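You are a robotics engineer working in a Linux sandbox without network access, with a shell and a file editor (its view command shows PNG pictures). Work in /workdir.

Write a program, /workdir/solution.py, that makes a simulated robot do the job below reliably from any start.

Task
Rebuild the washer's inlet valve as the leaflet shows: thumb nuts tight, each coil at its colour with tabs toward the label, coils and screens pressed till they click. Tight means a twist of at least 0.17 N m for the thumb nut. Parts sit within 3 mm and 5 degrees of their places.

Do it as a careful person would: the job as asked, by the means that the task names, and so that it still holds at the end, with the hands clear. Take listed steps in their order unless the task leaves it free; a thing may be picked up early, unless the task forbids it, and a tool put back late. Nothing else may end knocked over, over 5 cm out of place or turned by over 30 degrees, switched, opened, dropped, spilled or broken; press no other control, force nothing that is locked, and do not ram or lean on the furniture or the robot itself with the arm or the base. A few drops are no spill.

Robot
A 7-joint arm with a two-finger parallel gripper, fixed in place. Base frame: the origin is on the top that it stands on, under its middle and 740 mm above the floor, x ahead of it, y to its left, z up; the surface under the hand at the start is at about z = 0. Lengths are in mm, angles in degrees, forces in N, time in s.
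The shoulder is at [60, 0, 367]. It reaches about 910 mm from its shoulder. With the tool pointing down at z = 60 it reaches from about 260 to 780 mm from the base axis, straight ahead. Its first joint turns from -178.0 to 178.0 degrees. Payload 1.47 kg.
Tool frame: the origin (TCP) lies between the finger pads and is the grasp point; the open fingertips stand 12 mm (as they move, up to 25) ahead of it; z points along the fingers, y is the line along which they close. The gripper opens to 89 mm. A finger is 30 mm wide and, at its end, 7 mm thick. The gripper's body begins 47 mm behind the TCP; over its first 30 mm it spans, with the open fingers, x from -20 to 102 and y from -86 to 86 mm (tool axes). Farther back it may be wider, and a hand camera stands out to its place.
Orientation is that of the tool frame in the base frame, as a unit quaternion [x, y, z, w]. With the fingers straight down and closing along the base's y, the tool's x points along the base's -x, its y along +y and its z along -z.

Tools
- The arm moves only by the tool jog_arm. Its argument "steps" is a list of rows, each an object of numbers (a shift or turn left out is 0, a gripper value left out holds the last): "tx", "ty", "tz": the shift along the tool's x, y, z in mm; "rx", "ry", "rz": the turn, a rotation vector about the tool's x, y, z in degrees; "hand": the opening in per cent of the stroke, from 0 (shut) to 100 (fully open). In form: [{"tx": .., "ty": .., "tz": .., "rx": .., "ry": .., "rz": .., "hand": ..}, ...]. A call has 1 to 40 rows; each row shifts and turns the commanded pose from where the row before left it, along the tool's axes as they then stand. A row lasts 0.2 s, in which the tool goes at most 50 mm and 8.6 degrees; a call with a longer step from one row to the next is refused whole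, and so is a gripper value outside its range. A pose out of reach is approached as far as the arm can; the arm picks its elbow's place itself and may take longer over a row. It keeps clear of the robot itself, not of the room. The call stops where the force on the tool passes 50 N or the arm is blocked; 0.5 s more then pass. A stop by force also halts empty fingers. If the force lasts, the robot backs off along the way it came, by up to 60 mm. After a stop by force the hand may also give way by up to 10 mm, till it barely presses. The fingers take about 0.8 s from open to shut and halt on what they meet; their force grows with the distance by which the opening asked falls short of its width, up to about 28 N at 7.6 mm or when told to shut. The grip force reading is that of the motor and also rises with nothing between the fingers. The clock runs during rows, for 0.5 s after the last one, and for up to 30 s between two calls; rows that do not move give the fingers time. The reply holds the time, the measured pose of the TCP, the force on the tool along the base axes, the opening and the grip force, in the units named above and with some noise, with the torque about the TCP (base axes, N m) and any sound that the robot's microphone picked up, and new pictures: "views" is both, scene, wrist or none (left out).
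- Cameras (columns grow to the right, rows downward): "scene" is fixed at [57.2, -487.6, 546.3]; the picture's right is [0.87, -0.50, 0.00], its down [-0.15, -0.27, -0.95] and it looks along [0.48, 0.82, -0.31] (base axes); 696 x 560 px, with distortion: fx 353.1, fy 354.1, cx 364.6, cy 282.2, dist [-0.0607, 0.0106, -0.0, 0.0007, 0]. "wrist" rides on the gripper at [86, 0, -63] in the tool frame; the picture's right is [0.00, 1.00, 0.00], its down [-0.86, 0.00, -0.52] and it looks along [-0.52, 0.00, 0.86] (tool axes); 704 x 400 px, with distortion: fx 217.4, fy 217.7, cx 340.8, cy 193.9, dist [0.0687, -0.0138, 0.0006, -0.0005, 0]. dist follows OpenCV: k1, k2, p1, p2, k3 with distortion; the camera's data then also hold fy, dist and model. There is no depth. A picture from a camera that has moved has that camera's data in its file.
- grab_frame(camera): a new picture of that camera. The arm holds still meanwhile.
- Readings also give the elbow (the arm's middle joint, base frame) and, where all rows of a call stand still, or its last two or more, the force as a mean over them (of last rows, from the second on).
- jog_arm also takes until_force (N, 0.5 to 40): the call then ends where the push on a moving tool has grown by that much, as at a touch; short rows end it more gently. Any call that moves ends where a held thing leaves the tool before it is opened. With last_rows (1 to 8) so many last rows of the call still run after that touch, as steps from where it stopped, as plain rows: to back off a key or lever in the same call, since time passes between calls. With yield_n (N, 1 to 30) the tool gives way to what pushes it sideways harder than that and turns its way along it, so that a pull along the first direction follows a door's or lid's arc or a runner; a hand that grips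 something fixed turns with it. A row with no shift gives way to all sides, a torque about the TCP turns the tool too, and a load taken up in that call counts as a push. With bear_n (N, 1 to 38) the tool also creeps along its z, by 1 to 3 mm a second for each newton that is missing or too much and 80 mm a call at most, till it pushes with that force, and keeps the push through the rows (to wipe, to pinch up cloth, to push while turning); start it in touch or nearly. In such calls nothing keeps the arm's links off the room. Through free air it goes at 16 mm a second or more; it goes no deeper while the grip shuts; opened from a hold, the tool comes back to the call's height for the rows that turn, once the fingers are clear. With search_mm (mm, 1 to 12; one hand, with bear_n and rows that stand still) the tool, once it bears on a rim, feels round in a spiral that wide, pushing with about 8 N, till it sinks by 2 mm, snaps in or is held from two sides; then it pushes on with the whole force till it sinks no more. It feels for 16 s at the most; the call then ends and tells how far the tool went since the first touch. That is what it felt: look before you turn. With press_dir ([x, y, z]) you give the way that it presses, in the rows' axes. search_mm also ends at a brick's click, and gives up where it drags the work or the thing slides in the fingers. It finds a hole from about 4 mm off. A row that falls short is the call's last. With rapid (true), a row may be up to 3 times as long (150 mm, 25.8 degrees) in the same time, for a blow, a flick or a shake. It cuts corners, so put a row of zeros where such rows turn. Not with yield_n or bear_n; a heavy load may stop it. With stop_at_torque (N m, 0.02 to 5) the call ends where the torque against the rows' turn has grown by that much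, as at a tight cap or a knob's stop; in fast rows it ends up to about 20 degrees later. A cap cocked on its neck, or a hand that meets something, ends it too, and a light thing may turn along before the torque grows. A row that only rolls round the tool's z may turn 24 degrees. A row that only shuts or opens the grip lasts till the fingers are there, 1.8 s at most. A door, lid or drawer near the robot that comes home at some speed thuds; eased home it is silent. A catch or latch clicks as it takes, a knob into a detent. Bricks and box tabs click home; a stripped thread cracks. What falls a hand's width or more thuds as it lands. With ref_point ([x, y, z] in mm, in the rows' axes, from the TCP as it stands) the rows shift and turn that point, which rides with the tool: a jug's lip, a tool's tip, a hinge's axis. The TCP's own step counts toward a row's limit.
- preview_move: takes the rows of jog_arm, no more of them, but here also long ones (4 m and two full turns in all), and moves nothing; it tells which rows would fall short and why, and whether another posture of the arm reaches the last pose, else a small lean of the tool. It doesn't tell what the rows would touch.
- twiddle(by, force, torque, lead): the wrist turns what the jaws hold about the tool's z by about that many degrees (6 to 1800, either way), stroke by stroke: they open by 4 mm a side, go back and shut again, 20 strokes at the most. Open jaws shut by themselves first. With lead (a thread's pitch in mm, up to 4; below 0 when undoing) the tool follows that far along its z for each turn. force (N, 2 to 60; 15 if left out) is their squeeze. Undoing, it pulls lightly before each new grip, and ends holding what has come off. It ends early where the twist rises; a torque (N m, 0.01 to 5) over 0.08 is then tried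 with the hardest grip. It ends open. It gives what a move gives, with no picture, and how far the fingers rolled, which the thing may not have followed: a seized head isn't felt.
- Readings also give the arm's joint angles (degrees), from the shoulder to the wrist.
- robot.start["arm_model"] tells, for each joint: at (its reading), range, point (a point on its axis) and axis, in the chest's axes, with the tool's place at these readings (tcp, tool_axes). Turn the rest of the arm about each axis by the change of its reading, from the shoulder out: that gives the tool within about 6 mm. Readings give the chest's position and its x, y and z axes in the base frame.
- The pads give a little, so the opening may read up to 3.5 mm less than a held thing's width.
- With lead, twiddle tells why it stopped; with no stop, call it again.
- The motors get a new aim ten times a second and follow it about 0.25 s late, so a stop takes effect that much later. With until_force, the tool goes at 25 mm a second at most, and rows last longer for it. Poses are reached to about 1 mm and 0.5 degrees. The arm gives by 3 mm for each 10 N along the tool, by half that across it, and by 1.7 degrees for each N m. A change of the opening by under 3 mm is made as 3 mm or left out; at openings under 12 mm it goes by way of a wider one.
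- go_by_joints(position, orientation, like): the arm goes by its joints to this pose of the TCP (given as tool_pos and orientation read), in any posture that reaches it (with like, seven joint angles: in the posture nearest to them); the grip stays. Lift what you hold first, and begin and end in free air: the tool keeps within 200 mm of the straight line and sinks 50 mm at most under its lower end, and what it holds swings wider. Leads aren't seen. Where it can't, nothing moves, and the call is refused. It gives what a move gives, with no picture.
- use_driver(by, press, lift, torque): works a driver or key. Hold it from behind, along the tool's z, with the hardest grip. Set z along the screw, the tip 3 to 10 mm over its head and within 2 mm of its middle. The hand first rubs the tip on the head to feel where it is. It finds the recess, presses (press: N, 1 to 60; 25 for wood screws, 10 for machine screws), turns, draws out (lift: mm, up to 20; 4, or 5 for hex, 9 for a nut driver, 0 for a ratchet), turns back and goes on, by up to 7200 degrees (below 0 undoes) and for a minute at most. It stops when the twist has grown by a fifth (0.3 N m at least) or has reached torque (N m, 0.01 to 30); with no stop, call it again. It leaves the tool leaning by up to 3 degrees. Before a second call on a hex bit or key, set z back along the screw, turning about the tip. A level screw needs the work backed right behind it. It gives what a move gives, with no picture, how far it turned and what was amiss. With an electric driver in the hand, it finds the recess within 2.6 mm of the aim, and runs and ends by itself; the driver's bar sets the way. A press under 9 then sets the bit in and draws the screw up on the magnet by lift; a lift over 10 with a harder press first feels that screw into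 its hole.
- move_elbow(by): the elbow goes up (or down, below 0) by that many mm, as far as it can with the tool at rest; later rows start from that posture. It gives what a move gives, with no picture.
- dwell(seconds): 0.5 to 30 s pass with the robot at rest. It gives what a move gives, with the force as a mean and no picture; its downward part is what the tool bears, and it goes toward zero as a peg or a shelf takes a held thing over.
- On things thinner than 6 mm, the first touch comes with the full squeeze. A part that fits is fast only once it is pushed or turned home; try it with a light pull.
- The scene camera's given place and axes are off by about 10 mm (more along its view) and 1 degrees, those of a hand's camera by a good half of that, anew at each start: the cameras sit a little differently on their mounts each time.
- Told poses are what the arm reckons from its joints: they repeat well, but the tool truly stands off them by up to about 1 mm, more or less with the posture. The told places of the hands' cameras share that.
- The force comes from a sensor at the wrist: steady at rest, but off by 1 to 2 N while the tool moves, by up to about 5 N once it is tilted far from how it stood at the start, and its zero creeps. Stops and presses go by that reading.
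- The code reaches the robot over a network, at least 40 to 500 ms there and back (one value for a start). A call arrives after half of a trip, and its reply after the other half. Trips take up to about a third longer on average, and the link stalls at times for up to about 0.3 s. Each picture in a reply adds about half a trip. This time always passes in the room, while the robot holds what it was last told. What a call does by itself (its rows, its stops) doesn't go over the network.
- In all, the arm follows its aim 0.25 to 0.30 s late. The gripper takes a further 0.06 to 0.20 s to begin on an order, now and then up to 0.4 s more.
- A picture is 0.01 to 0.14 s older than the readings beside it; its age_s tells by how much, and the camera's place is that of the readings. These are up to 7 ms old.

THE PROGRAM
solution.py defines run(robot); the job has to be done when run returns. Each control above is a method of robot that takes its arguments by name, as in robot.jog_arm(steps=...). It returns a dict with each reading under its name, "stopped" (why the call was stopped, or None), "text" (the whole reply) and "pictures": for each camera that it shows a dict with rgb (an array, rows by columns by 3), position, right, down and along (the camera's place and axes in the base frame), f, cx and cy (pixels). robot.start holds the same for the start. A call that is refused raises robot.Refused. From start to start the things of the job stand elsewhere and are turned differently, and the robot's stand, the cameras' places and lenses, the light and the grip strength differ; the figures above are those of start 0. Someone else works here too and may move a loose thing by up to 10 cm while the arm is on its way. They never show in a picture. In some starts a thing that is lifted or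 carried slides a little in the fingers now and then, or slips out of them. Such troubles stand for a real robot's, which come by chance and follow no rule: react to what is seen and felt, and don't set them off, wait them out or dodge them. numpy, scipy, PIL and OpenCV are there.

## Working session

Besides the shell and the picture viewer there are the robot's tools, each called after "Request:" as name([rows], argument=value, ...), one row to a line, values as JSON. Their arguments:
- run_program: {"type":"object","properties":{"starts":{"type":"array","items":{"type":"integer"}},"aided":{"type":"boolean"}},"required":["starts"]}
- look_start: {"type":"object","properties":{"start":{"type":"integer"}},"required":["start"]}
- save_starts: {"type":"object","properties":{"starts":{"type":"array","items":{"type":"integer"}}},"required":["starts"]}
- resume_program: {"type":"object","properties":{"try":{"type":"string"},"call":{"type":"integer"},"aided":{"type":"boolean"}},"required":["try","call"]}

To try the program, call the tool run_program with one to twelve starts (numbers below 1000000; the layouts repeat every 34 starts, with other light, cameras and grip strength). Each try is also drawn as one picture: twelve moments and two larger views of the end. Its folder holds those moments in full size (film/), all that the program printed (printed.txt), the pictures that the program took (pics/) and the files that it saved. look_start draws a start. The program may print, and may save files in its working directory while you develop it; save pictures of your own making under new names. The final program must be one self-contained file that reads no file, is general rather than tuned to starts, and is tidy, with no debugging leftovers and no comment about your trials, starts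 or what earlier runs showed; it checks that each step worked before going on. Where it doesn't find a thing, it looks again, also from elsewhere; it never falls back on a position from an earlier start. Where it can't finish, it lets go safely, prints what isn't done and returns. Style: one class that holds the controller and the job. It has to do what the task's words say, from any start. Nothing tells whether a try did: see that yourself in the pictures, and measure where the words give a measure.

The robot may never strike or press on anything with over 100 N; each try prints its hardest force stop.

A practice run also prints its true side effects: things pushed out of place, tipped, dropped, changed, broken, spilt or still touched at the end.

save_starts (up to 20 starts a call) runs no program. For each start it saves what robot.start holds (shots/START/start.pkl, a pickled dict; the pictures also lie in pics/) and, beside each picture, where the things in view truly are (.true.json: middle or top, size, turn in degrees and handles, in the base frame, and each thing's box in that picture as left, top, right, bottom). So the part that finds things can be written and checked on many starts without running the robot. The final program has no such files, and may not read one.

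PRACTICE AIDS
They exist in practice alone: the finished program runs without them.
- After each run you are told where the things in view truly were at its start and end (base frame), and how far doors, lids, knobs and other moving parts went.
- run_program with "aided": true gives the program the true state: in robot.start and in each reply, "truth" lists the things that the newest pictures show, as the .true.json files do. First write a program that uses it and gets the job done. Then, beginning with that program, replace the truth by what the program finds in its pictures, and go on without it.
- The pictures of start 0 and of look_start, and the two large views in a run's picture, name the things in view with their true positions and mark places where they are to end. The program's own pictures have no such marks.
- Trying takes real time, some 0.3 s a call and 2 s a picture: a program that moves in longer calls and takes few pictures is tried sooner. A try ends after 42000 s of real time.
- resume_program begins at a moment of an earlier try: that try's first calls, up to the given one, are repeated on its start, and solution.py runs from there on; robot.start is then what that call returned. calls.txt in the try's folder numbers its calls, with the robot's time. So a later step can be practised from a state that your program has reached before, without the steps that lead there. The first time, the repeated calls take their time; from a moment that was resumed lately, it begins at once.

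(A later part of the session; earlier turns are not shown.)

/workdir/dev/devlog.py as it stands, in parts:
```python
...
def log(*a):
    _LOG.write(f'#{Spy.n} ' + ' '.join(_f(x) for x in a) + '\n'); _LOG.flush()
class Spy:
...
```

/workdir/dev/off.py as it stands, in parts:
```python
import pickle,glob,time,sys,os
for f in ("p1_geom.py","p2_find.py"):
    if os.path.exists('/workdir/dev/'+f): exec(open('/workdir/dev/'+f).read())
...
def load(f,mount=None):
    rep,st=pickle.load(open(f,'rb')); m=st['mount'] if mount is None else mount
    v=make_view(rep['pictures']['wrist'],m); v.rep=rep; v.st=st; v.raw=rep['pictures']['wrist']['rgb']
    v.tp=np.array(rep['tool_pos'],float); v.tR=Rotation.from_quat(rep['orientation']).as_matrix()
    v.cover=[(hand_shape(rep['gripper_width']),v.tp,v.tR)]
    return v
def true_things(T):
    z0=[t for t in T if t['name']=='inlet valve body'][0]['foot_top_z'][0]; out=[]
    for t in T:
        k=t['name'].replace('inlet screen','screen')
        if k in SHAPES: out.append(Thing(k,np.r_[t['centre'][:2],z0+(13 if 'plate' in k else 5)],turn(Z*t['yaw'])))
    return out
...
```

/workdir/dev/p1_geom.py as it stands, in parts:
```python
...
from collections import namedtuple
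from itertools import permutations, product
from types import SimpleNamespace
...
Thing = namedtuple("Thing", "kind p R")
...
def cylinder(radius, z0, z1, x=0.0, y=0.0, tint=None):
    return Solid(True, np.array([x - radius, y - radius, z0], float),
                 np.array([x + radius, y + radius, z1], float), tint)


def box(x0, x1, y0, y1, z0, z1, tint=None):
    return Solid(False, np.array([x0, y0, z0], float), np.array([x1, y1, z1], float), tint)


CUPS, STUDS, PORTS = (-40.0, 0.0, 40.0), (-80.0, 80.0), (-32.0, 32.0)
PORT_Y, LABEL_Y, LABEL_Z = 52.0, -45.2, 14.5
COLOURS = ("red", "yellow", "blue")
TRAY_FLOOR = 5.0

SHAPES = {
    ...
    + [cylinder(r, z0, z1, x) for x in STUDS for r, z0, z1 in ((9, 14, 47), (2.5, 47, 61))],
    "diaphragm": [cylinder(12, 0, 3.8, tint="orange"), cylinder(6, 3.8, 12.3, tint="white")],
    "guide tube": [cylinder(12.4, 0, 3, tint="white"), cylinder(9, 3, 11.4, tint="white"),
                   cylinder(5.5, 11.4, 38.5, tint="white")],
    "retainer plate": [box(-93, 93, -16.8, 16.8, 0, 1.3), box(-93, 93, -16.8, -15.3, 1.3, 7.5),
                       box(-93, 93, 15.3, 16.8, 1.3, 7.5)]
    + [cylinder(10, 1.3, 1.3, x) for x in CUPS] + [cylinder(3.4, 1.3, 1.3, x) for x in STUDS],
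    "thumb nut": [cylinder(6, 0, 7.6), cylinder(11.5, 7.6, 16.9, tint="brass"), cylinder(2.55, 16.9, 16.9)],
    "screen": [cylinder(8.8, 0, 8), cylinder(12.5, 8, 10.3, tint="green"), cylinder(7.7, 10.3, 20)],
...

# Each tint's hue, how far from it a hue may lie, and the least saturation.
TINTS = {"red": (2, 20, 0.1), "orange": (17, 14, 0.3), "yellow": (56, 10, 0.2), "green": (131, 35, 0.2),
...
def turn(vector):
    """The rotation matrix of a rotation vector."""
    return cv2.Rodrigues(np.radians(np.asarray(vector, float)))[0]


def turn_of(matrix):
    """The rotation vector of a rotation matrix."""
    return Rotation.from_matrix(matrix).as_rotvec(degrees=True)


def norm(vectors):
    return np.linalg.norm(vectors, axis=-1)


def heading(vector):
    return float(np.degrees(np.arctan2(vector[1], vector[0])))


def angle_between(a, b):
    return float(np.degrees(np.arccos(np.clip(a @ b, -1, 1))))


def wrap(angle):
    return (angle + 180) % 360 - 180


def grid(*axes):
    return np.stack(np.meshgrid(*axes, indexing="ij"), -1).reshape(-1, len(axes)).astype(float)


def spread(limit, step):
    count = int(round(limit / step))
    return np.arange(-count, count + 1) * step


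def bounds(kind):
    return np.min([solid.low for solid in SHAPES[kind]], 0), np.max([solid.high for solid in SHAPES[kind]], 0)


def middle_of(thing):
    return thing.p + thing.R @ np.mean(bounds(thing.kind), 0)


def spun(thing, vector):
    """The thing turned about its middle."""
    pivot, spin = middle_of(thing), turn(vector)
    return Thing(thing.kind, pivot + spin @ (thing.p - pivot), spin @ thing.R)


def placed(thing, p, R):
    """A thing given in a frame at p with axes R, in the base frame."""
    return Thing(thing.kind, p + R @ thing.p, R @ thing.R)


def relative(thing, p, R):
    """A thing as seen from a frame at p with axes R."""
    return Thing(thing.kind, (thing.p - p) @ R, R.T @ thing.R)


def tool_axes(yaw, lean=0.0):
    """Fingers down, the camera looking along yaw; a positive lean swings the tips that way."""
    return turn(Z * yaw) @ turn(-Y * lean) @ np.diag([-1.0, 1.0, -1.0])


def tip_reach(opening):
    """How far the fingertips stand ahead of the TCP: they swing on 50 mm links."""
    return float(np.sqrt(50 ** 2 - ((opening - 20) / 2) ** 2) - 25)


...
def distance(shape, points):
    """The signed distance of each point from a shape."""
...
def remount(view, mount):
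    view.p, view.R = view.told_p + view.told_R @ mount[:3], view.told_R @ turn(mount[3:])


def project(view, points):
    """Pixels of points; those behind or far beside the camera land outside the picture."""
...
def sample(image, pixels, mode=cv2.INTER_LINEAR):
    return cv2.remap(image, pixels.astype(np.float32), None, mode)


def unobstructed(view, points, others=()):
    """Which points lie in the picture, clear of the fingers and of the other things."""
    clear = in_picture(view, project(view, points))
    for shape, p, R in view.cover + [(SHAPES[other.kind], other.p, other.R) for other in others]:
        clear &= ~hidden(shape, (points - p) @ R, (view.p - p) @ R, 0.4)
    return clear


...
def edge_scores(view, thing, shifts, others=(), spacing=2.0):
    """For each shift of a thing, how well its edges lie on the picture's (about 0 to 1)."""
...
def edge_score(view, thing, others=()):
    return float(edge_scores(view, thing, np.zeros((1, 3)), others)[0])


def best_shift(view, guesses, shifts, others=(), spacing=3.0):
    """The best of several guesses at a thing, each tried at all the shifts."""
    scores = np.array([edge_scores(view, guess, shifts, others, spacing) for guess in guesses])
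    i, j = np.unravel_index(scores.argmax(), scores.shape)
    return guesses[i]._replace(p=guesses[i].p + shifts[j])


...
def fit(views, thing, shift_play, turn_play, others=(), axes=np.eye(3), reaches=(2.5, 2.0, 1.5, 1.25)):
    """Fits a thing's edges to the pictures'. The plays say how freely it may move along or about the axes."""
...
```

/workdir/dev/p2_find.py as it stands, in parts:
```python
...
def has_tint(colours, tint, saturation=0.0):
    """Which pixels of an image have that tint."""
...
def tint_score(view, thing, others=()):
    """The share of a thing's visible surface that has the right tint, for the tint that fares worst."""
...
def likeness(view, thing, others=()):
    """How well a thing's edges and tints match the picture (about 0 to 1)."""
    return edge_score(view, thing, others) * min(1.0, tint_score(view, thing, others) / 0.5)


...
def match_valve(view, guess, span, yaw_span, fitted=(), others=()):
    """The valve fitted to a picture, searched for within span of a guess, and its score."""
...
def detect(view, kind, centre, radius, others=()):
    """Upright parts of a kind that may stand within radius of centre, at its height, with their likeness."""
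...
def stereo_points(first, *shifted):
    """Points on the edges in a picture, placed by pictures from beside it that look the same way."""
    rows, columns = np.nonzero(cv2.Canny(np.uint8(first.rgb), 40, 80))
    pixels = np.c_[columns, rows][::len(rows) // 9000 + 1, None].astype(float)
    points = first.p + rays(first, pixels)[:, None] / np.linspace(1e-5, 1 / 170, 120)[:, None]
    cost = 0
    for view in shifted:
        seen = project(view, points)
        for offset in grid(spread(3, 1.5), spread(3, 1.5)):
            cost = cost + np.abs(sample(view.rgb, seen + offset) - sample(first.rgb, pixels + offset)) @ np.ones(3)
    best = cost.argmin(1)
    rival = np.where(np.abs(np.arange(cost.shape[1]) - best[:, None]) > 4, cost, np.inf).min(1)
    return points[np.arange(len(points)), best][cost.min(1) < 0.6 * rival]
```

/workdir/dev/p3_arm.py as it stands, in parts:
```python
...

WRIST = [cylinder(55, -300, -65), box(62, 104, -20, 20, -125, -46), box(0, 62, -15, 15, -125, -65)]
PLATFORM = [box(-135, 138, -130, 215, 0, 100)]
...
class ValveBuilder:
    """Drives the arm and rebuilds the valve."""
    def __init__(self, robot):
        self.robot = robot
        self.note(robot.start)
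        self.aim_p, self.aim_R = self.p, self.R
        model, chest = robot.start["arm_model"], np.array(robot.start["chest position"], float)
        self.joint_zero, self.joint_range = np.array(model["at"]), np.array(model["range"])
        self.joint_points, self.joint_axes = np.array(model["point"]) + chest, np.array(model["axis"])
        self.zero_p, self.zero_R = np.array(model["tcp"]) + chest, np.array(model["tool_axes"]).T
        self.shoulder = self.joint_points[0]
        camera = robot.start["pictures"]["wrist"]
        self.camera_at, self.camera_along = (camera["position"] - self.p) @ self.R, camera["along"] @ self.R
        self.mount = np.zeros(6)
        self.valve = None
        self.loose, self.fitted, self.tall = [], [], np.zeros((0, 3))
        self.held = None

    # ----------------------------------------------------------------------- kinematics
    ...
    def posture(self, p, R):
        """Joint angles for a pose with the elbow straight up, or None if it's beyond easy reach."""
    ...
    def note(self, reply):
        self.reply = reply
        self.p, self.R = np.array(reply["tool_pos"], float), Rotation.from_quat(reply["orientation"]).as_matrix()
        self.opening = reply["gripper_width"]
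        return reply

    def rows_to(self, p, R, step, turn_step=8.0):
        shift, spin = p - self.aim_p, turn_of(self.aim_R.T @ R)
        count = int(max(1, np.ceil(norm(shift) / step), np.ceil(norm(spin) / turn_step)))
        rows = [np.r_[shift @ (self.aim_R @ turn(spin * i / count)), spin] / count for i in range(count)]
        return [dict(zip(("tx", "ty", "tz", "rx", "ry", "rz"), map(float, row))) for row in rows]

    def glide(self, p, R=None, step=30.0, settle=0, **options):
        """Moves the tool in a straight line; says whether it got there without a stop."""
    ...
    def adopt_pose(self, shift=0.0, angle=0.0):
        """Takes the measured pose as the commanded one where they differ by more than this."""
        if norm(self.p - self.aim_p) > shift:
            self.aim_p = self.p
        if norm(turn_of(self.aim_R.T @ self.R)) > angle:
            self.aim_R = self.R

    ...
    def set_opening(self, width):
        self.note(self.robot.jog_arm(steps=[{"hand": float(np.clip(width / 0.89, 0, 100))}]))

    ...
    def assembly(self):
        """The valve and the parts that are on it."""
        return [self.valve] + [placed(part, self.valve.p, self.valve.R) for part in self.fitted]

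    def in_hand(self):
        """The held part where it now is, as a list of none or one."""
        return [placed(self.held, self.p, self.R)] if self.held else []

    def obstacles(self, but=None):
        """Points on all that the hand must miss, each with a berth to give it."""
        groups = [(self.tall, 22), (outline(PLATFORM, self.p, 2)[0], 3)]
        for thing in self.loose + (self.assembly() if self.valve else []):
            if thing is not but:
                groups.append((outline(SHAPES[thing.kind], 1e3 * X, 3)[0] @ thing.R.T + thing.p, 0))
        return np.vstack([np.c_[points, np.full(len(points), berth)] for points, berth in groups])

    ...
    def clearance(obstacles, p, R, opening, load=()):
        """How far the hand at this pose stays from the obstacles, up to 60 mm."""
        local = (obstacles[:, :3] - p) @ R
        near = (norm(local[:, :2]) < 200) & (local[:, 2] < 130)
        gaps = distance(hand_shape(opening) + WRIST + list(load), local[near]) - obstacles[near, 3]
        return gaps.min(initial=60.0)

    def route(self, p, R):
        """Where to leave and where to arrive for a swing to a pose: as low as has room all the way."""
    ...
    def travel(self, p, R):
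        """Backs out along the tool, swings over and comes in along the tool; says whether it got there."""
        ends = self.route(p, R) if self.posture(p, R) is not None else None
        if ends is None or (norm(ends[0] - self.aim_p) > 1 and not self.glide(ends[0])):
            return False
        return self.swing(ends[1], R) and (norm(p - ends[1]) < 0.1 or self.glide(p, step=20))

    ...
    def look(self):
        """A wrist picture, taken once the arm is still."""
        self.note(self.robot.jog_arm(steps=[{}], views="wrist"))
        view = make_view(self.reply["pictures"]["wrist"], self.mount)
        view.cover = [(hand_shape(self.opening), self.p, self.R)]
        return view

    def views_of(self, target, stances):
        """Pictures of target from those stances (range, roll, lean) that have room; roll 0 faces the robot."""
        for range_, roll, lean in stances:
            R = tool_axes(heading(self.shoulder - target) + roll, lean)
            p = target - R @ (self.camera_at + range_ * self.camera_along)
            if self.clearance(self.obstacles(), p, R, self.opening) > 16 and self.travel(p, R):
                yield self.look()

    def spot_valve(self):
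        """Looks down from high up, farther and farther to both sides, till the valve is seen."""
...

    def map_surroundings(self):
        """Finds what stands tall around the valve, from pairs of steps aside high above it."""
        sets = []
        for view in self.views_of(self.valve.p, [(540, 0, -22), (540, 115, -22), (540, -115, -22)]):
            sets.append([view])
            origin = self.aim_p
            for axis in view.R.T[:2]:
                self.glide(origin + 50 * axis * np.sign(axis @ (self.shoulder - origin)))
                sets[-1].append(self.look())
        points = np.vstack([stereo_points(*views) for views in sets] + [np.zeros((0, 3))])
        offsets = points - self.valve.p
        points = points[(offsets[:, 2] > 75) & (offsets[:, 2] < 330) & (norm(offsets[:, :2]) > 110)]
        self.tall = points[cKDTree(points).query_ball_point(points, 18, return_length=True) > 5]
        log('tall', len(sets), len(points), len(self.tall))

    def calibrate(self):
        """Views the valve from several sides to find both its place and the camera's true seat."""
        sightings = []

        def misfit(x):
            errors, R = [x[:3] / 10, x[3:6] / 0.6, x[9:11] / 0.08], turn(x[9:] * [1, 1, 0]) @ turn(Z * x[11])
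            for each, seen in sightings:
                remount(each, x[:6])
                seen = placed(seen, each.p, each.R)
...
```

View /tmp/m.png

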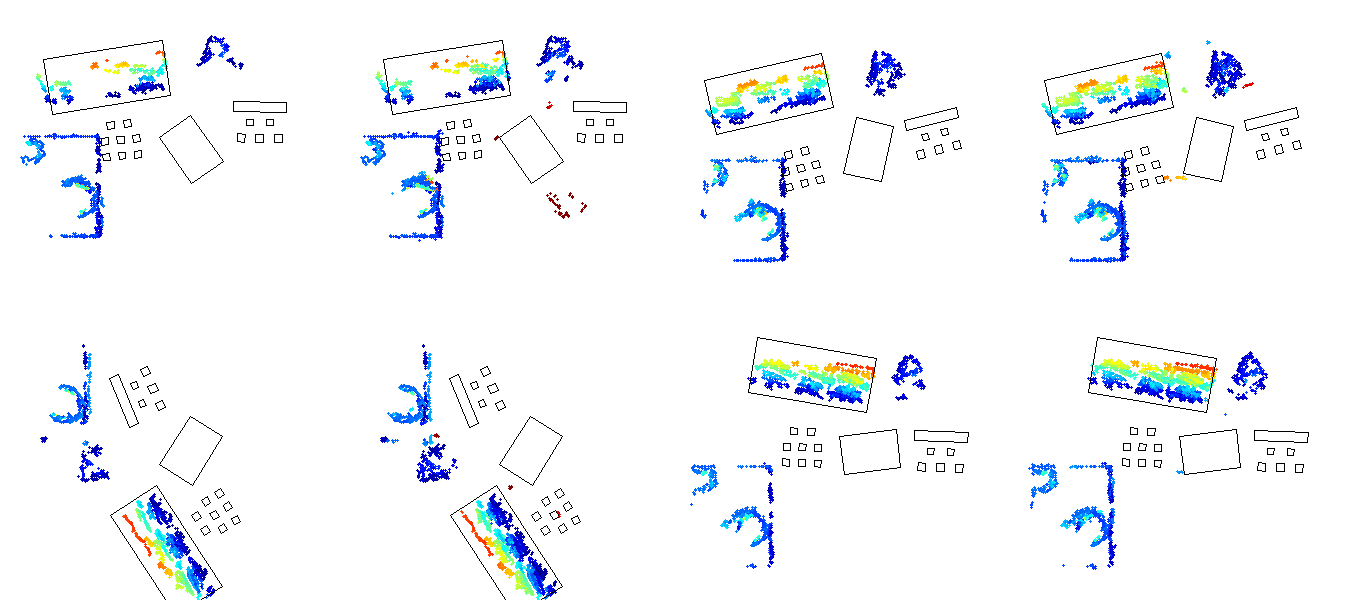

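```bash
cd /workdir/dev && sed -i 's/40, 80/20, 45/; s/0.6 \* rival/0.7 * rival/; s/9000/14000/' p2_find.py && python3 - <<'E'
s=open('p3_arm.py').read()
a=s.index('    def map_surroundings'); b=s.index('    def calibrate')
s=s[:a]+'''    def stereo_sets(self):
        """Pictures from high over the valve in four directions, each with two more from a step aside."""
        sets = []
        for view in self.views_of(self.valve.p, [(520, roll, -22) for roll in (135, 45, -45, -135)]):
            sets.append([view])
            origin = self.aim_p
            for axis in view.R.T[:2]:
                self.glide(origin + 50 * axis * np.sign(axis @ (self.shoulder - origin)))
                sets[-1].append(self.look())
        if len(sets) < 2:
            raise RuntimeError("the valve's surroundings can't be seen")
        return sets

    def map_surroundings(self, sets):
        """Finds what stands tall around the valve: points on which two sets of pictures agree."""
        for view in sum(sets, []):
            remount(view, self.mount)
        clouds, agreed = [stereo_points(*views) for views in sets], []
        for i, points in enumerate(clouds):
            offsets = points - self.valve.p
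            points = points[(offsets[:, 2] > 60) & (offsets[:, 2] < 330) & (norm(offsets[:, :2]) > 110)
                            & (distance(PLATFORM, points) > 40)]
            rest = cKDTree(np.vstack(clouds[:i] + clouds[i + 1:]))
            agreed.append(points[rest.query_ball_point(points, 35, return_length=True) > 8])
        self.tall = np.vstack(agreed)
        log('tall', len(sets), len(self.tall))

'''+s[b:]
s=s.replace('WRIST = [cylinder(55, -300, -65), box(62, 104, -20, 20, -125, -46), box(0, 62, -15, 15, -125, -65)]','WRIST = [cylinder(50, -300, -77), box(-20, 20, -45, 45, -77, -47), box(62, 104, -20, 20, -125, -46)]')
open('p3_arm.py','w').write(s)
s=open('p1_geom.py').read()
s=s.replace('''# Each tint's hue''','''# How a part is handled: its width at the grip, the fingertips' height over its base, in how many ways it may be
# turned on its seat (0 for any), the seat's height, the rise that clears the seat, and its height in its tray.
Handling = namedtuple("Handling", "width grip_z ways seat_z entry tray_z")
HANDLING = {
    "diaphragm": Handling(12.0, 5.6, 0, 40.0, 7.0, 5.0),
    "guide tube": Handling(11.0, 16.0, 0, 44.0, 9.0, 5.0),
    "retainer plate": Handling(33.6, 1.0, 2, 47.0, 37.0, 13.0),
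    "thumb nut": Handling(23.0, 8.5, 0, 48.5, 13.0, 5.0),
    "screen": Handling(15.5, 12.0, 0, 42.0, 8.0, 5.0),
    **{colour + " coil": Handling(28.0, 9.0, 1, 55.5, 29.0, 5.0) for colour in COLOURS},
}

# Each tint's hue''').replace('TRAY_FLOOR = 5.0\n','')
open('p1_geom.py','w').write(s)
E
cat > p4_job.py <<'E'
    def read_label(self):
        """The colour that the label gives each of the three places."""
        for view in self.views_of(self.valve.p, product((230,), (0, 70, -70, 140), (-25,))):
            patches = np.array([grid(x + spread(12, 3), LABEL_Y + spread(3, 1.5), [LABEL_Z]) for x in CUPS])
            colours = sample(view.rgb, project(view, patches @ self.valve.R.T + self.valve.p))
            shares = {colour: has_tint(colours, colour, 0.22).mean(1) for colour in COLOURS}
            log('label', shares)
            for order in permutations(COLOURS):
                if min(shares[colour][i] for i, colour in enumerate(order)) > 0.5:
                    return order
        raise RuntimeError("the label can't be read")

    # ----------------------------------------------------------------------- finding parts

    def candidates(self, view, kinds, centre, radius):
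        """The loose parts of these kinds that a picture seems to show around centre, likeliest first."""
        found, kept = [], []
        for kind in kinds:
            level = self.valve.p[2] + HANDLING[kind].tray_z
            found += detect(view, kind, np.r_[centre[:2], level], radius, self.assembly())
        for score, part in sorted(found, key=lambda item: -item[0] - 0.3 * (HANDLING[item[1].kind].ways > 0)):
            beside_tall = norm((self.tall - part.p)[:, :2]).min(initial=99) < 25
            if score > 0.42 and not beside_tall and not any(overlap(part, other) for other in kept + [self.valve]):
                kept.append(part)
                log('   cand', score, part)
        return kept

    def take_stock(self, centre, roll):
        """Looks around centre from close by and brings the list of loose parts up to date."""
        centre = np.r_[centre[:2], self.valve.p[2]]
        for view in self.views_of(centre, product((250, 330), (roll, 0, 50, -50), (-20, -30, -5, 10))):
            fresh = self.candidates(view, HANDLING, centre, 170)
            self.loose = fresh + [part for part in self.loose if not any(overlap(part, new) for new in fresh) and (
                norm(part.p - centre) > 150 or not unobstructed(view, part.p[None])[0])]
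            return

    def places_to_search(self, kind):
        """Where a part may be: where one was missed, where one shows from high up, then all round the valve."""
        if kind in self.missed:
            yield self.missed.pop(kind)
        for view in self.views_of(self.valve.p, [(450, roll, -22) for roll in (90, -90, 0)]):
            yield from (part.p for part in self.candidates(view, [kind], self.valve.p, 480)[:3])
        for radius, bearing in product((220, 400), range(0, 360, 45)):
            yield self.valve.p + turn(Z * bearing) @ X * radius

    def find(self, kind):
        """A loose part of that kind."""
        places, rolls = self.places_to_search(kind), cycle((0, 40, -40))
        while not (known := [part for part in self.loose if part.kind == kind]):
            place = next(places, None)
            if place is None:
                raise LookupError(f"no {kind} is to be found")
            self.take_stock(place, next(rolls))
        return min(known, key=lambda part: norm(part.p - self.valve.p))

    # ----------------------------------------------------------------------- planning grips

    @staticmethod
    def grip_point(part, R):
        """Where the TCP goes to grip a standing part with the tool's axes R."""
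        handling = HANDLING[part.kind]
        corner_drop = 10.5 * abs(R[2, 0] / R[2, 2])
        return part.p + part.R[:, 2] * (handling.grip_z + corner_drop) - R[:, 2] * tip_reach(handling.width)

    def ranked(self, poses, opening, obstacles):
        """Those of the poses that have room and are in reach, the roomy and upright ones first."""
        costs = []
        for p, R in poses:
            room = self.clearance(obstacles, p, R, opening)
            roll = abs(wrap(heading(R[:, 1]) + 90 - heading(self.shoulder - p) - 180))
            costs.append(angle_between(R[:, 2], -Z) + 0.03 * roll + 2 * max(0, 8 - room) if room > 0 else np.inf)
        for i in np.argsort(costs):
            p, R = poses[i]
            if costs[i] < np.inf and all(self.posture(p + rise * Z, R) is not None for rise in (0, 45)):
                yield p, R

    def seatings(self, held, seat):
        """The tool's poses that put a part, held like this, just over its seat."""
        seat, ways = placed(seat, self.valve.p, self.valve.R), HANDLING[seat.kind].ways or 12
        axes = [seat.R @ turn(Z * 360 * i / ways) @ held.R.T for i in range(ways)]
        poses = [(seat.p + 8 * Z - R @ held.p, R) for R in axes]
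        return self.ranked(poses, HANDLING[seat.kind].width + 10, self.obstacles())

    def grips(self, part, seat):
        """The tool's poses that grip a part so that it can then be seated."""
        handling = HANDLING[part.kind]
        yaws = heading(part.R[:, 0]) + np.array([0, 180]) if handling.ways else \
            heading(self.shoulder - part.p) + spread(140, 20)
        axes = [tool_axes(yaw, lean) for yaw, lean in product(yaws, spread(24, 4))]
        for p, R in self.ranked([(self.grip_point(part, R), R) for R in axes], handling.width + 16, self.obstacles()):
            if next(self.seatings(relative(part, p, R), seat), None):
                yield p, R

    # ----------------------------------------------------------------------- picking

    def approach(self, part, seat):
        """Brings the open hand to 45 mm from a grip on the part."""
        for p, R in islice(self.grips(part, seat), 6):
            log('grip', p, turn_of(R @ np.diag([-1, 1, -1.])), R[:, 2])
            if self.travel(p - 110 * R[:, 2], R):
                if "fall short" not in self.robot.preview_move(steps=self.rows_to(p, R, 15))["text"]:
                    self.set_opening(HANDLING[part.kind].width + 16)
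                    if self.glide(p - 45 * R[:, 2], step=20):
                        return
        raise RuntimeError(f"the hand can't get at the {part.kind}")

    def sight(self, views, part, span):
        """A standing part fitted to pictures; the last one must show it within span of where it was."""
        ways = HANDLING[part.kind].ways
        yaws = (grid([0, 90, 180, 270], spread(4, 2)).sum(1) if span > 5 else [0]) if ways else [0]
        shifts = grid(spread(span, 0.7), spread(span, 0.7), [0])
        log('yaws', np.array([edge_scores(views[-1], spun(part, Z * yaw), shifts, self.loose, 3).max() for yaw in yaws]).reshape(-1, 5).max(1)) if len(yaws) > 1 else 0
        part = best_shift(views[-1], [spun(part, Z * yaw) for yaw in yaws], shifts, self.loose)
        part = fit(views[-1:], part, [3, 3, 0], [0, 0, 3 * (ways > 0)], self.loose)
        score = likeness(views[-1], part, self.loose)
        log('sight', score, edge_score(views[-1], part, self.loose), part)
        if score < 0.36:
            raise RuntimeError(f"the {part.kind} isn't where it was")
        return fit(views, part, [5, 5, 5 * (len(views) > 1)], [0, 0, 3 * (ways > 0)], self.loose,
                   reaches=(4, 3, 2, 1.5, 1.25))

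    def pick(self, part, seat):
        """Takes a loose part up, looking at it twice on the way down."""
        handling = HANDLING[part.kind]
        self.loose = [other for other in self.loose if other is not part]
        self.missed[part.kind] = part.p
        self.approach(part, seat)
        views = []
        for span, back in ((8, 18), (3, 0), (2, 0)):
            views.append(self.look())
            before, part = part, self.sight(views, part, span)
            log('sighted', part); truth(part.kind, part.p)
            spin = turn_of(part.R @ before.R.T)[2]
            if abs(wrap(spin * max(handling.ways, 1))) > 20:
                self.loose.append(part)
                raise RuntimeError(f"the {part.kind} stands another way round")
            R = turn(Z * wrap(2 * spin) / 2) @ self.aim_R
            goal = self.grip_point(part, R) + back * Z
            if not self.glide(goal, R, step=5, until_force=5) and norm(self.p - goal) > 2.5:
                raise RuntimeError(f"something is in the way to the {part.kind}")
        self.set_opening(handling.width - 9)
        held = relative(part, self.p, self.R)
        self.held = held._replace(p=held.p * [1, 0, 1])
        self.check_grip()
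        self.glide(self.aim_p + 20 * Z, step=5)
        self.check_grip()
        del self.missed[part.kind]

    def check_grip(self):
        """Makes sure that the fingers still hold the part."""
        if abs(self.opening - HANDLING[self.held.kind].width) > 3.5:
            kind, self.held = self.held.kind, None
            self.missed[kind] = self.p
            raise RuntimeError(f"the {kind} isn't in the fingers")

    # ----------------------------------------------------------------------- seating

    def watch_held(self, view):
        """Finds how the part now sits in the fingers."""
        was = self.in_hand()[0]
        kept = fit([view], was, [0.5, 0.3, 0], [0.2, 0.3, 0.2], axes=self.R)
        guesses = [spun(was, self.R[:, 1] * angle) for angle in spread(24, 4)]
        slid = best_shift(view, guesses, grid(spread(10, 1), [0], spread(10, 1)) @ self.R.T)
        slid = fit([view], slid, [3, 0.3, 3], [0.2, 5, 0.2], axes=self.R)
        log('held', *[(edge_score(view, t), (t.p - was.p) @ self.R, turn_of(t.R @ was.R.T) @ self.R) for t in (kept, slid)], edge_score(view, was), was); truth(was.kind, was.p)
        now = slid if edge_score(view, slid) > edge_score(view, kept) + 0.08 else was
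        self.held = relative(now, self.p, self.R)

    def watch_valve(self, view):
        """Finds the valve anew from close by."""
        valve, score = match_valve(view, self.valve, 6, 2, self.fitted, self.in_hand())
        if score < 0.4:
            raise RuntimeError("the valve isn't where it was")
        level = Thing("valve", np.r_[valve.p[:2], self.valve.p[2]], turn(Z * heading(valve.R[:, 0])))
        others = [placed(part, level.p, level.R) for part in self.fitted] + self.in_hand()
        valve = fit([view], level, [2, 2, 0], [0, 0, 1], others)
        log('valve', score, valve.p - self.valve.p, turn_of(valve.R @ self.valve.R.T)[2])
        self.valve = valve

    def seat_pose(self, seat):
        """The tool's pose, turned as little as may be, that has the held part on its seat."""
        seat, now, ways = placed(seat, self.valve.p, self.valve.R), self.aim_R @ self.held.R, HANDLING[seat.kind].ways
        off = turn_of(now @ seat.R.T)[2]
        R = turn(Z * (off - (wrap(off * ways) / ways if ways else 0))) @ seat.R @ self.held.R.T
        return seat.p - R @ self.held.p, R

    def line_up(self, seat):
        """Brings the held part just over its seat, going by a picture of both."""
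        rise = (HANDLING[seat.kind].entry + 10) * Z
        for p, R in islice(self.seatings(self.held, seat), 3):
            arrived = self.travel(p + rise, R)
            self.check_grip()
            if arrived:
                break
        else:
            raise RuntimeError(f"the {seat.kind} can't be brought to its seat")
        for _ in range(4):
            view = self.look()
            self.check_grip()
            self.watch_held(view)
            self.watch_valve(view)
            p, R = self.seat_pose(seat)
            close = norm(p + rise - self.p) < 2
            self.glide(p + rise, R, step=5)
            if close:
                return

    def lower(self, seat, force, beyond):
        """Lowers the held part till it meets that force; gives its height over the seat."""
        p, R = self.seat_pose(seat)
        self.glide(p - beyond * Z, R, step=1.5, until_force=force)
        log('lower', force, self.p - p, self.reply['force'], self.reply.get('heard'))
        self.check_grip()
        return self.p[2] - p[2]

    def insert(self, seat, rest):
        """Puts the held part in, till it rests no higher than that over its seat."""
        self.line_up(seat)
        if self.lower(seat, 4, 4) > rest:
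            self.note(self.robot.jog_arm(steps=[{}] * 3, bear_n=6, search_mm=3, press_dir=(-Z @ self.R).tolist()))
            log('search', self.reply['text'])
            self.adopt_pose()
            self.check_grip()
            if self.p[2] - self.seat_pose(seat)[0][2] > rest:
                raise RuntimeError(f"the {seat.kind} doesn't go in")

    def press(self, seat):
        """Presses the held part, harder each time, till it clicks."""
        for force in (20, 30, 38, 40):
            self.lower(seat, force, 2 + 0.4 * force)
            if re.search("snap|click", str(self.reply.get("heard"))):
                self.glide(self.seat_pose(seat)[0], step=3)
                return
        raise RuntimeError(f"the {seat.kind} doesn't click")

    def release(self, rise=30.0):
        self.set_opening(self.opening + 10)
        self.held = None
        self.glide(self.aim_p + rise * Z, step=10)

    def tighten(self, seat):
        """Runs the nut that stands on its stud down till it is tight."""
        nut = placed(seat, self.valve.p + 5 * Z, self.valve.R)
        p, obstacles = self.grip_point(nut, tool_axes(0)), self.obstacles()
        start = heading(self.shoulder - p)
        room = {roll: self.clearance(obstacles, p + 10 * Z, tool_axes(start + roll), 31) for roll in range(-160, 161, 20)}
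        log('room', room)
        R = tool_axes(start)
        if not (self.travel(p + 20 * Z, R) and self.glide(p, step=4, until_force=4)):
            raise RuntimeError("the hand can't get at the thumb nut")
        for _ in range(4):
            self.note(self.robot.twiddle(by=1080, lead=0.8, torque=0.24, force=15))
            log('twiddle', self.reply['text'][:300], heading(self.R[:, 0]) - heading(R[:, 0]))
            self.adopt_pose()
            if "torque asked" in str(self.reply["stopped"]):
                self.glide(self.aim_p + 30 * Z, step=10)
                return
        raise RuntimeError("the thumb nut doesn't come tight")

    def check_seat(self, seat):
        """Makes sure that the part is seen on its seat."""
        view, part = self.look(), placed(seat, self.valve.p, self.valve.R)
        others = self.assembly()[1:]
        seen = fit([view], part, [2, 2, 2], [3, 3, 3 * (HANDLING[seat.kind].ways > 0)], others)
        log('seat', seat.kind, edge_score(view, part, others), edge_score(view, seen, others), tint_score(view, seen, others), (seen.p - part.p) @ self.valve.R, turn_of(seen.R @ part.R.T), part); truth(seat.kind, part.p)

    def install(self, seat):
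        """Fetches a part and fits it."""
        if not self.held:
            self.pick(self.find(seat.kind), seat)
        clicks = seat.kind == "screen" or "coil" in seat.kind
        self.insert(seat, 7.5 if seat.kind == "thumb nut" else 4.5 if clicks else 2.2)
        if clicks:
            self.press(seat)
        self.release()
        if seat.kind == "thumb nut":
            self.tighten(seat)
        self.check_seat(seat)

    def rebuild(self):
        self.spot_valve()
        sets = self.stereo_sets()
        self.map_surroundings(sets)
        self.calibrate()
        self.map_surroundings(sets)
        places = [(kind, x, 0) for kind in ("diaphragm", "guide tube") for x in CUPS] + [("retainer plate", 0, 0)]
        places += [("thumb nut", x, 0) for x in STUDS] + [("screen", x, PORT_Y) for x in PORTS]
        places += [(colour + " coil", x, 0) for colour, x in zip(self.read_label(), CUPS)]
        for kind, x, y in places:
            seat = Thing(kind, np.array([x, y, HANDLING[kind].seat_z]), np.eye(3))
            for _ in range(4):
                try:
                    log('=====', kind, x, time.process_time())
                    self.install(seat)
                    self.fitted.append(seat)
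                    break
                except RuntimeError as trouble:
                    log('TROUBLE', trouble); self.look(); truth()
                    self.glide(self.aim_p + 45 * Z, step=10)
                    if not self.held:
                        self.set_opening(89)
            else:
                raise LookupError(kind)
        self.glide(self.aim_p + 100 * Z)


E
cat > t4.py <<'E'
def truth(kind=None,p=None):
    T=[t for t in (Spy.me.truth or []) if kind is None or t['name'].endswith(kind)]
    if p is not None: T=sorted(T,key=lambda t:norm(t['centre']-p))[:1]
    if T: log('      TRUE',' | '.join(f"{t['name']} {t['centre']} y{t.get('yaw')} t{t.get('tilt')} {t.get('foot_top_z')}" for t in T))
def run(robot):
    robot=Spy(robot); Spy.me=robot; b=ValveBuilder(robot); Spy.job=b
    pickle.dump(robot.start.get('truth'),open('truth0.pkl','wb'))
    try: b.rebuild()
    except LookupError as e: log('GAVE UP',e); print('GAVE UP',e)
E
python3 - <<'E'
s=open('p1_geom.py').read()
s=s.replace('from itertools import permutations, product','from itertools import cycle, islice, permutations, product')
s=s.replace('''def tool_axes(''','''def overlap(a, b):
    """Whether, seen from above, the middle of either thing lies on the other."""
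    def covers(thing, point):
        low, high = bounds(thing.kind)
        local = ((point - middle_of(thing)) * [1, 1, 0]) @ thing.R
        return (np.abs(local) < (high - low) / 2 + 6).all()

    return covers(a, middle_of(b)) or covers(b, middle_of(a))


def tool_axes(''')
open('p1_geom.py','w').write(s)
s=open('p3_arm.py').read()
s=s.replace("        self.held = None\n","        self.held, self.missed = None, {}\n",1).replace('def obstacles(self, but=None)','def obstacles(self)').replace('''            if thing is not but:
                groups''','''            groups''')
open('p3_arm.py','w').write(s)
E
cat > mk.sh <<'E'
cd /workdir/dev; cat p1_geom.py p2_find.py p3_arm.py p4_job.py devlog.py ${1:-t4.py} > ../solution.py; python3 -m py_compile ../solution.py
E
sh mk.sh; cat > plan_test.py <<'E'
import os,json; os.chdir('/tmp')
exec(open('/workdir/solution.py').read()); exec(open('/workdir/dev/off.py').read())
for s in range(34):
    d=pickle.load(open(f'/workdir/shots/{s}/start.pkl','rb')); T={}
    for c in ('scene','wrist'):
        for t in json.load(open(f'/workdir/shots/{s}/pics/000_{c}.true.json'))['things']: T[(t['name'],tuple(t['centre']))]=t
    T=list(T.values()); b=ValveBuilder(SimpleNamespace(start=d)); v=[t for t in T if t['name']=='inlet valve body'][0]; R=turn(Z*v['yaw'])
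    b.valve=Thing('valve',np.r_[v['centre'][:2],v['foot_top_z'][0]]-5*R[:,1],R); b.loose=true_things(T); out=[]; t0=time.time()
    for l in T:
        if 'leaflet' in l['name']:
            R=turn(Z*l['yaw']); sg=np.sign((l['centre']-b.valve.p)@R[:,1]); g=grid(spread(210,10),np.arange(70,297,10))
            b.tall=np.r_[l['centre'][:2],b.valve.p[2]]+np.c_[g[:,0],sg*(-96+g[:,1]*.47),g[:,1]*.88]@R.T
    places = [(kind, x, 0) for kind in ("diaphragm", "guide tube") for x in CUPS] + [("retainer plate", 0, 0)]+[("thumb nut", x, 0) for x in STUDS] + [("screen", x, PORT_Y) for x in PORTS]+[(colour + " coil", x, 0) for colour, x in zip(COLOURS, CUPS)]
    for kind,x,y in places:
        seat = Thing(kind, np.array([x, y, HANDLING[kind].seat_z]), np.eye(3))
        c=[p for p in b.loose if p.kind==kind]
        if c:
            part=b.find(kind); b.loose=[p for p in b.loose if p is not part]; g=next(b.grips(part,seat),None)
            if g is None: out.append(kind+'NONE'+str(part.p))
            else:
                b.aim_p,b.aim_R=g[0]+20*Z,g[1]; b.opening=HANDLING[kind].width; b.held=relative(part,*g); q=next(b.seatings(b.held,seat)); r=b.route(q[0]+Z*(10+HANDLING[kind].entry),q[1])
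                out.append('%d'%round(np.degrees(np.arcsin(-g[1][2,0])))+('X' if r is None else '' if r[1][2]<152 else '^%d'%r[1][2])+('' if b.posture(g[0]-110*g[1][:,2],g[1]) is not None else 'U')); b.held=None
        else: out.append('.')
        b.fitted.append(seat)
    print(s,len(b.tall)>0,' '.join(out),'%.1fs'%(time.time()-t0))
E
python3 plan_test.py
```

```text
0 True 0 0 0 0 0 0 -12^190 0 -12 0 0 -16 0 0 3.5s
1 False 0 8 20 0 0 20^186 0 0 0 0 0 0 0 0 2.7s
2 False 0 0 8 0 0 0 -8 0 -12 0 0 -16 0 0 3.4s
3 False 0 0 -4 0 0 -8 0 0 4 0 -4 20 0 4 3.0s
4 False 0 0 4 0 0 0 -8 0 -12 0 0 -12 0 0 3.2s
5 False 0 0 4 0 0 0 -8 0 -12 0 0 -16 0 0 3.3s
6 True 0 0 -8 0 0 0 4 0 0 0 0 0 0 0 3.2s
7 False 0 -4 -20 0 0 -12 0 0 0 0 -4 0 0 0 3.9s
8 False 0 0 -12 0 0 -8 0 0 0 0 0 0 0 0 3.2s
9 True 0 0 0 0 0 0 -8 0 -12 0 0 -16 0 0 3.5s
10 True 0 0 8 0 0 0 -8 0 -12 0 0 -16 0 0 3.5s
11 True 0 0 0 0 0 0 -16^189 0 -16 0 0 -20 0 -4 4.0s
12 True 0 0U 12 0 0 16^182 -4 0 -4 0 0 -8 0 0 3.2s
13 False 0 0 4U 0 0 0 0 0 -4 0 0 -8 0 0 2.9s
14 False 0 4 16 0 0 24^187 0 0 0 0 0 -4 0 0 3.1s
15 False 0 0 -12 0 0 -8 0 0 0 0 0 0 0 0 3.3s
16 False 0 0 4 0 0 0 -8 0 -8 0 0 -12 0 0 3.1s
17 False 0 0 -8 0 0 -12 0 0 0 0 -12 0 0 0 3.8s
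18 True 0 4 16 0 0 24^185 0 0 -4 0 4^185 -8 0 0 3.0s
19 True 0 0 0 0 0 0 -4 0 -8 0 0 -12 0 0 3.2s
20 False 0 0 -12 0 0 -8 0 0 0 0 0 0 0 0 3.5s
21 False 0 0 4U 0 0 0 0 0 -4 0 0 -8 0 0 2.9s
22 False 0 0 -4 0 0 0 0U 0 0 0 0 0 0 0 3.0s
23 False 0 0 -12 0 0 -8 0U 0 0 0 0 0 0 0 3.3s
24 False 0 0 4 0 0 0 -8 0 -12 0 0 -16 0 0 3.2s
25 False 0 0 0U 0 0 0 -8 0 -12 0 0 -16 0 0 3.4s
26 False 0 0 -12 0 0 -4 0 0 0 0 0 0 0 0 3.3s
27 False 0 0 4 0 0 0 -12^180 0 -12 0 0 -16 0 0 3.7s
28 False 0 -8 -20 0 0 -12 0 0 0 0 -4 0 0 0 4.3s
29 False 0 -4 -16 0 0 -12 0 0 0 0 0 0 0 0 3.7s
30 False 0 -4 -16 0 -8 -20 0 0 0 -4 -16 0 0 0 4.9s
31 False 0 -4 -16 0 0 -8 0 0 0 0 0 0 0 0 3.4s
32 True 0 4U 16 0 0 12 -4 0 -8 0 0 -8 0 0 3.5s
33 False 0 0 -4 0 0 -8 0 0 0 0 -8 0 0 0 3.0s
```

```bash
cd /workdir/dev && python3 - <<'E'
s=open('p4_job.py').read()
s=s.replace('''            if costs[i] < np.inf and all(self.posture(p + rise * Z, R) is not None for rise in (0, 45)):''','''            if costs[i] < np.inf and all(self.posture(at, R) is not None for at in (p, p + 45 * Z, p - 130 * R[:, 2])):''')
s=s.replace('heading(R[:, 1]) + 90 - heading(self.shoulder - p) - 180','heading(R[:, 1]) - 90 - heading(self.shoulder - p)')
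open('p4_job.py','w').write(s)
E
sh mk.sh; python3 plan_test.py | grep -E "U|X|NONE"
```

```text
12 True 0 0U 12 0 0 16^182 -4 0 -4 0 0 -8 0 0 3.1s
13 False 0 0 4U 0 0 0 0 0 -4 0 0 -8 0 0 2.9s
21 False 0 0 4U 0 0 0 0 0 -4 0 0 -8 0 0 2.8s
22 False 0 0 -4 0 0 0 0U 0 0 0 0 0 0 0 3.0s
23 False 0 0 -12 0 0 -8 0U 0 0 0 0 0 0 0 3.4s
25 False 0 0 0U 0 0 0 -8 0 -12 0 0 -16 0 0 3.6s
```

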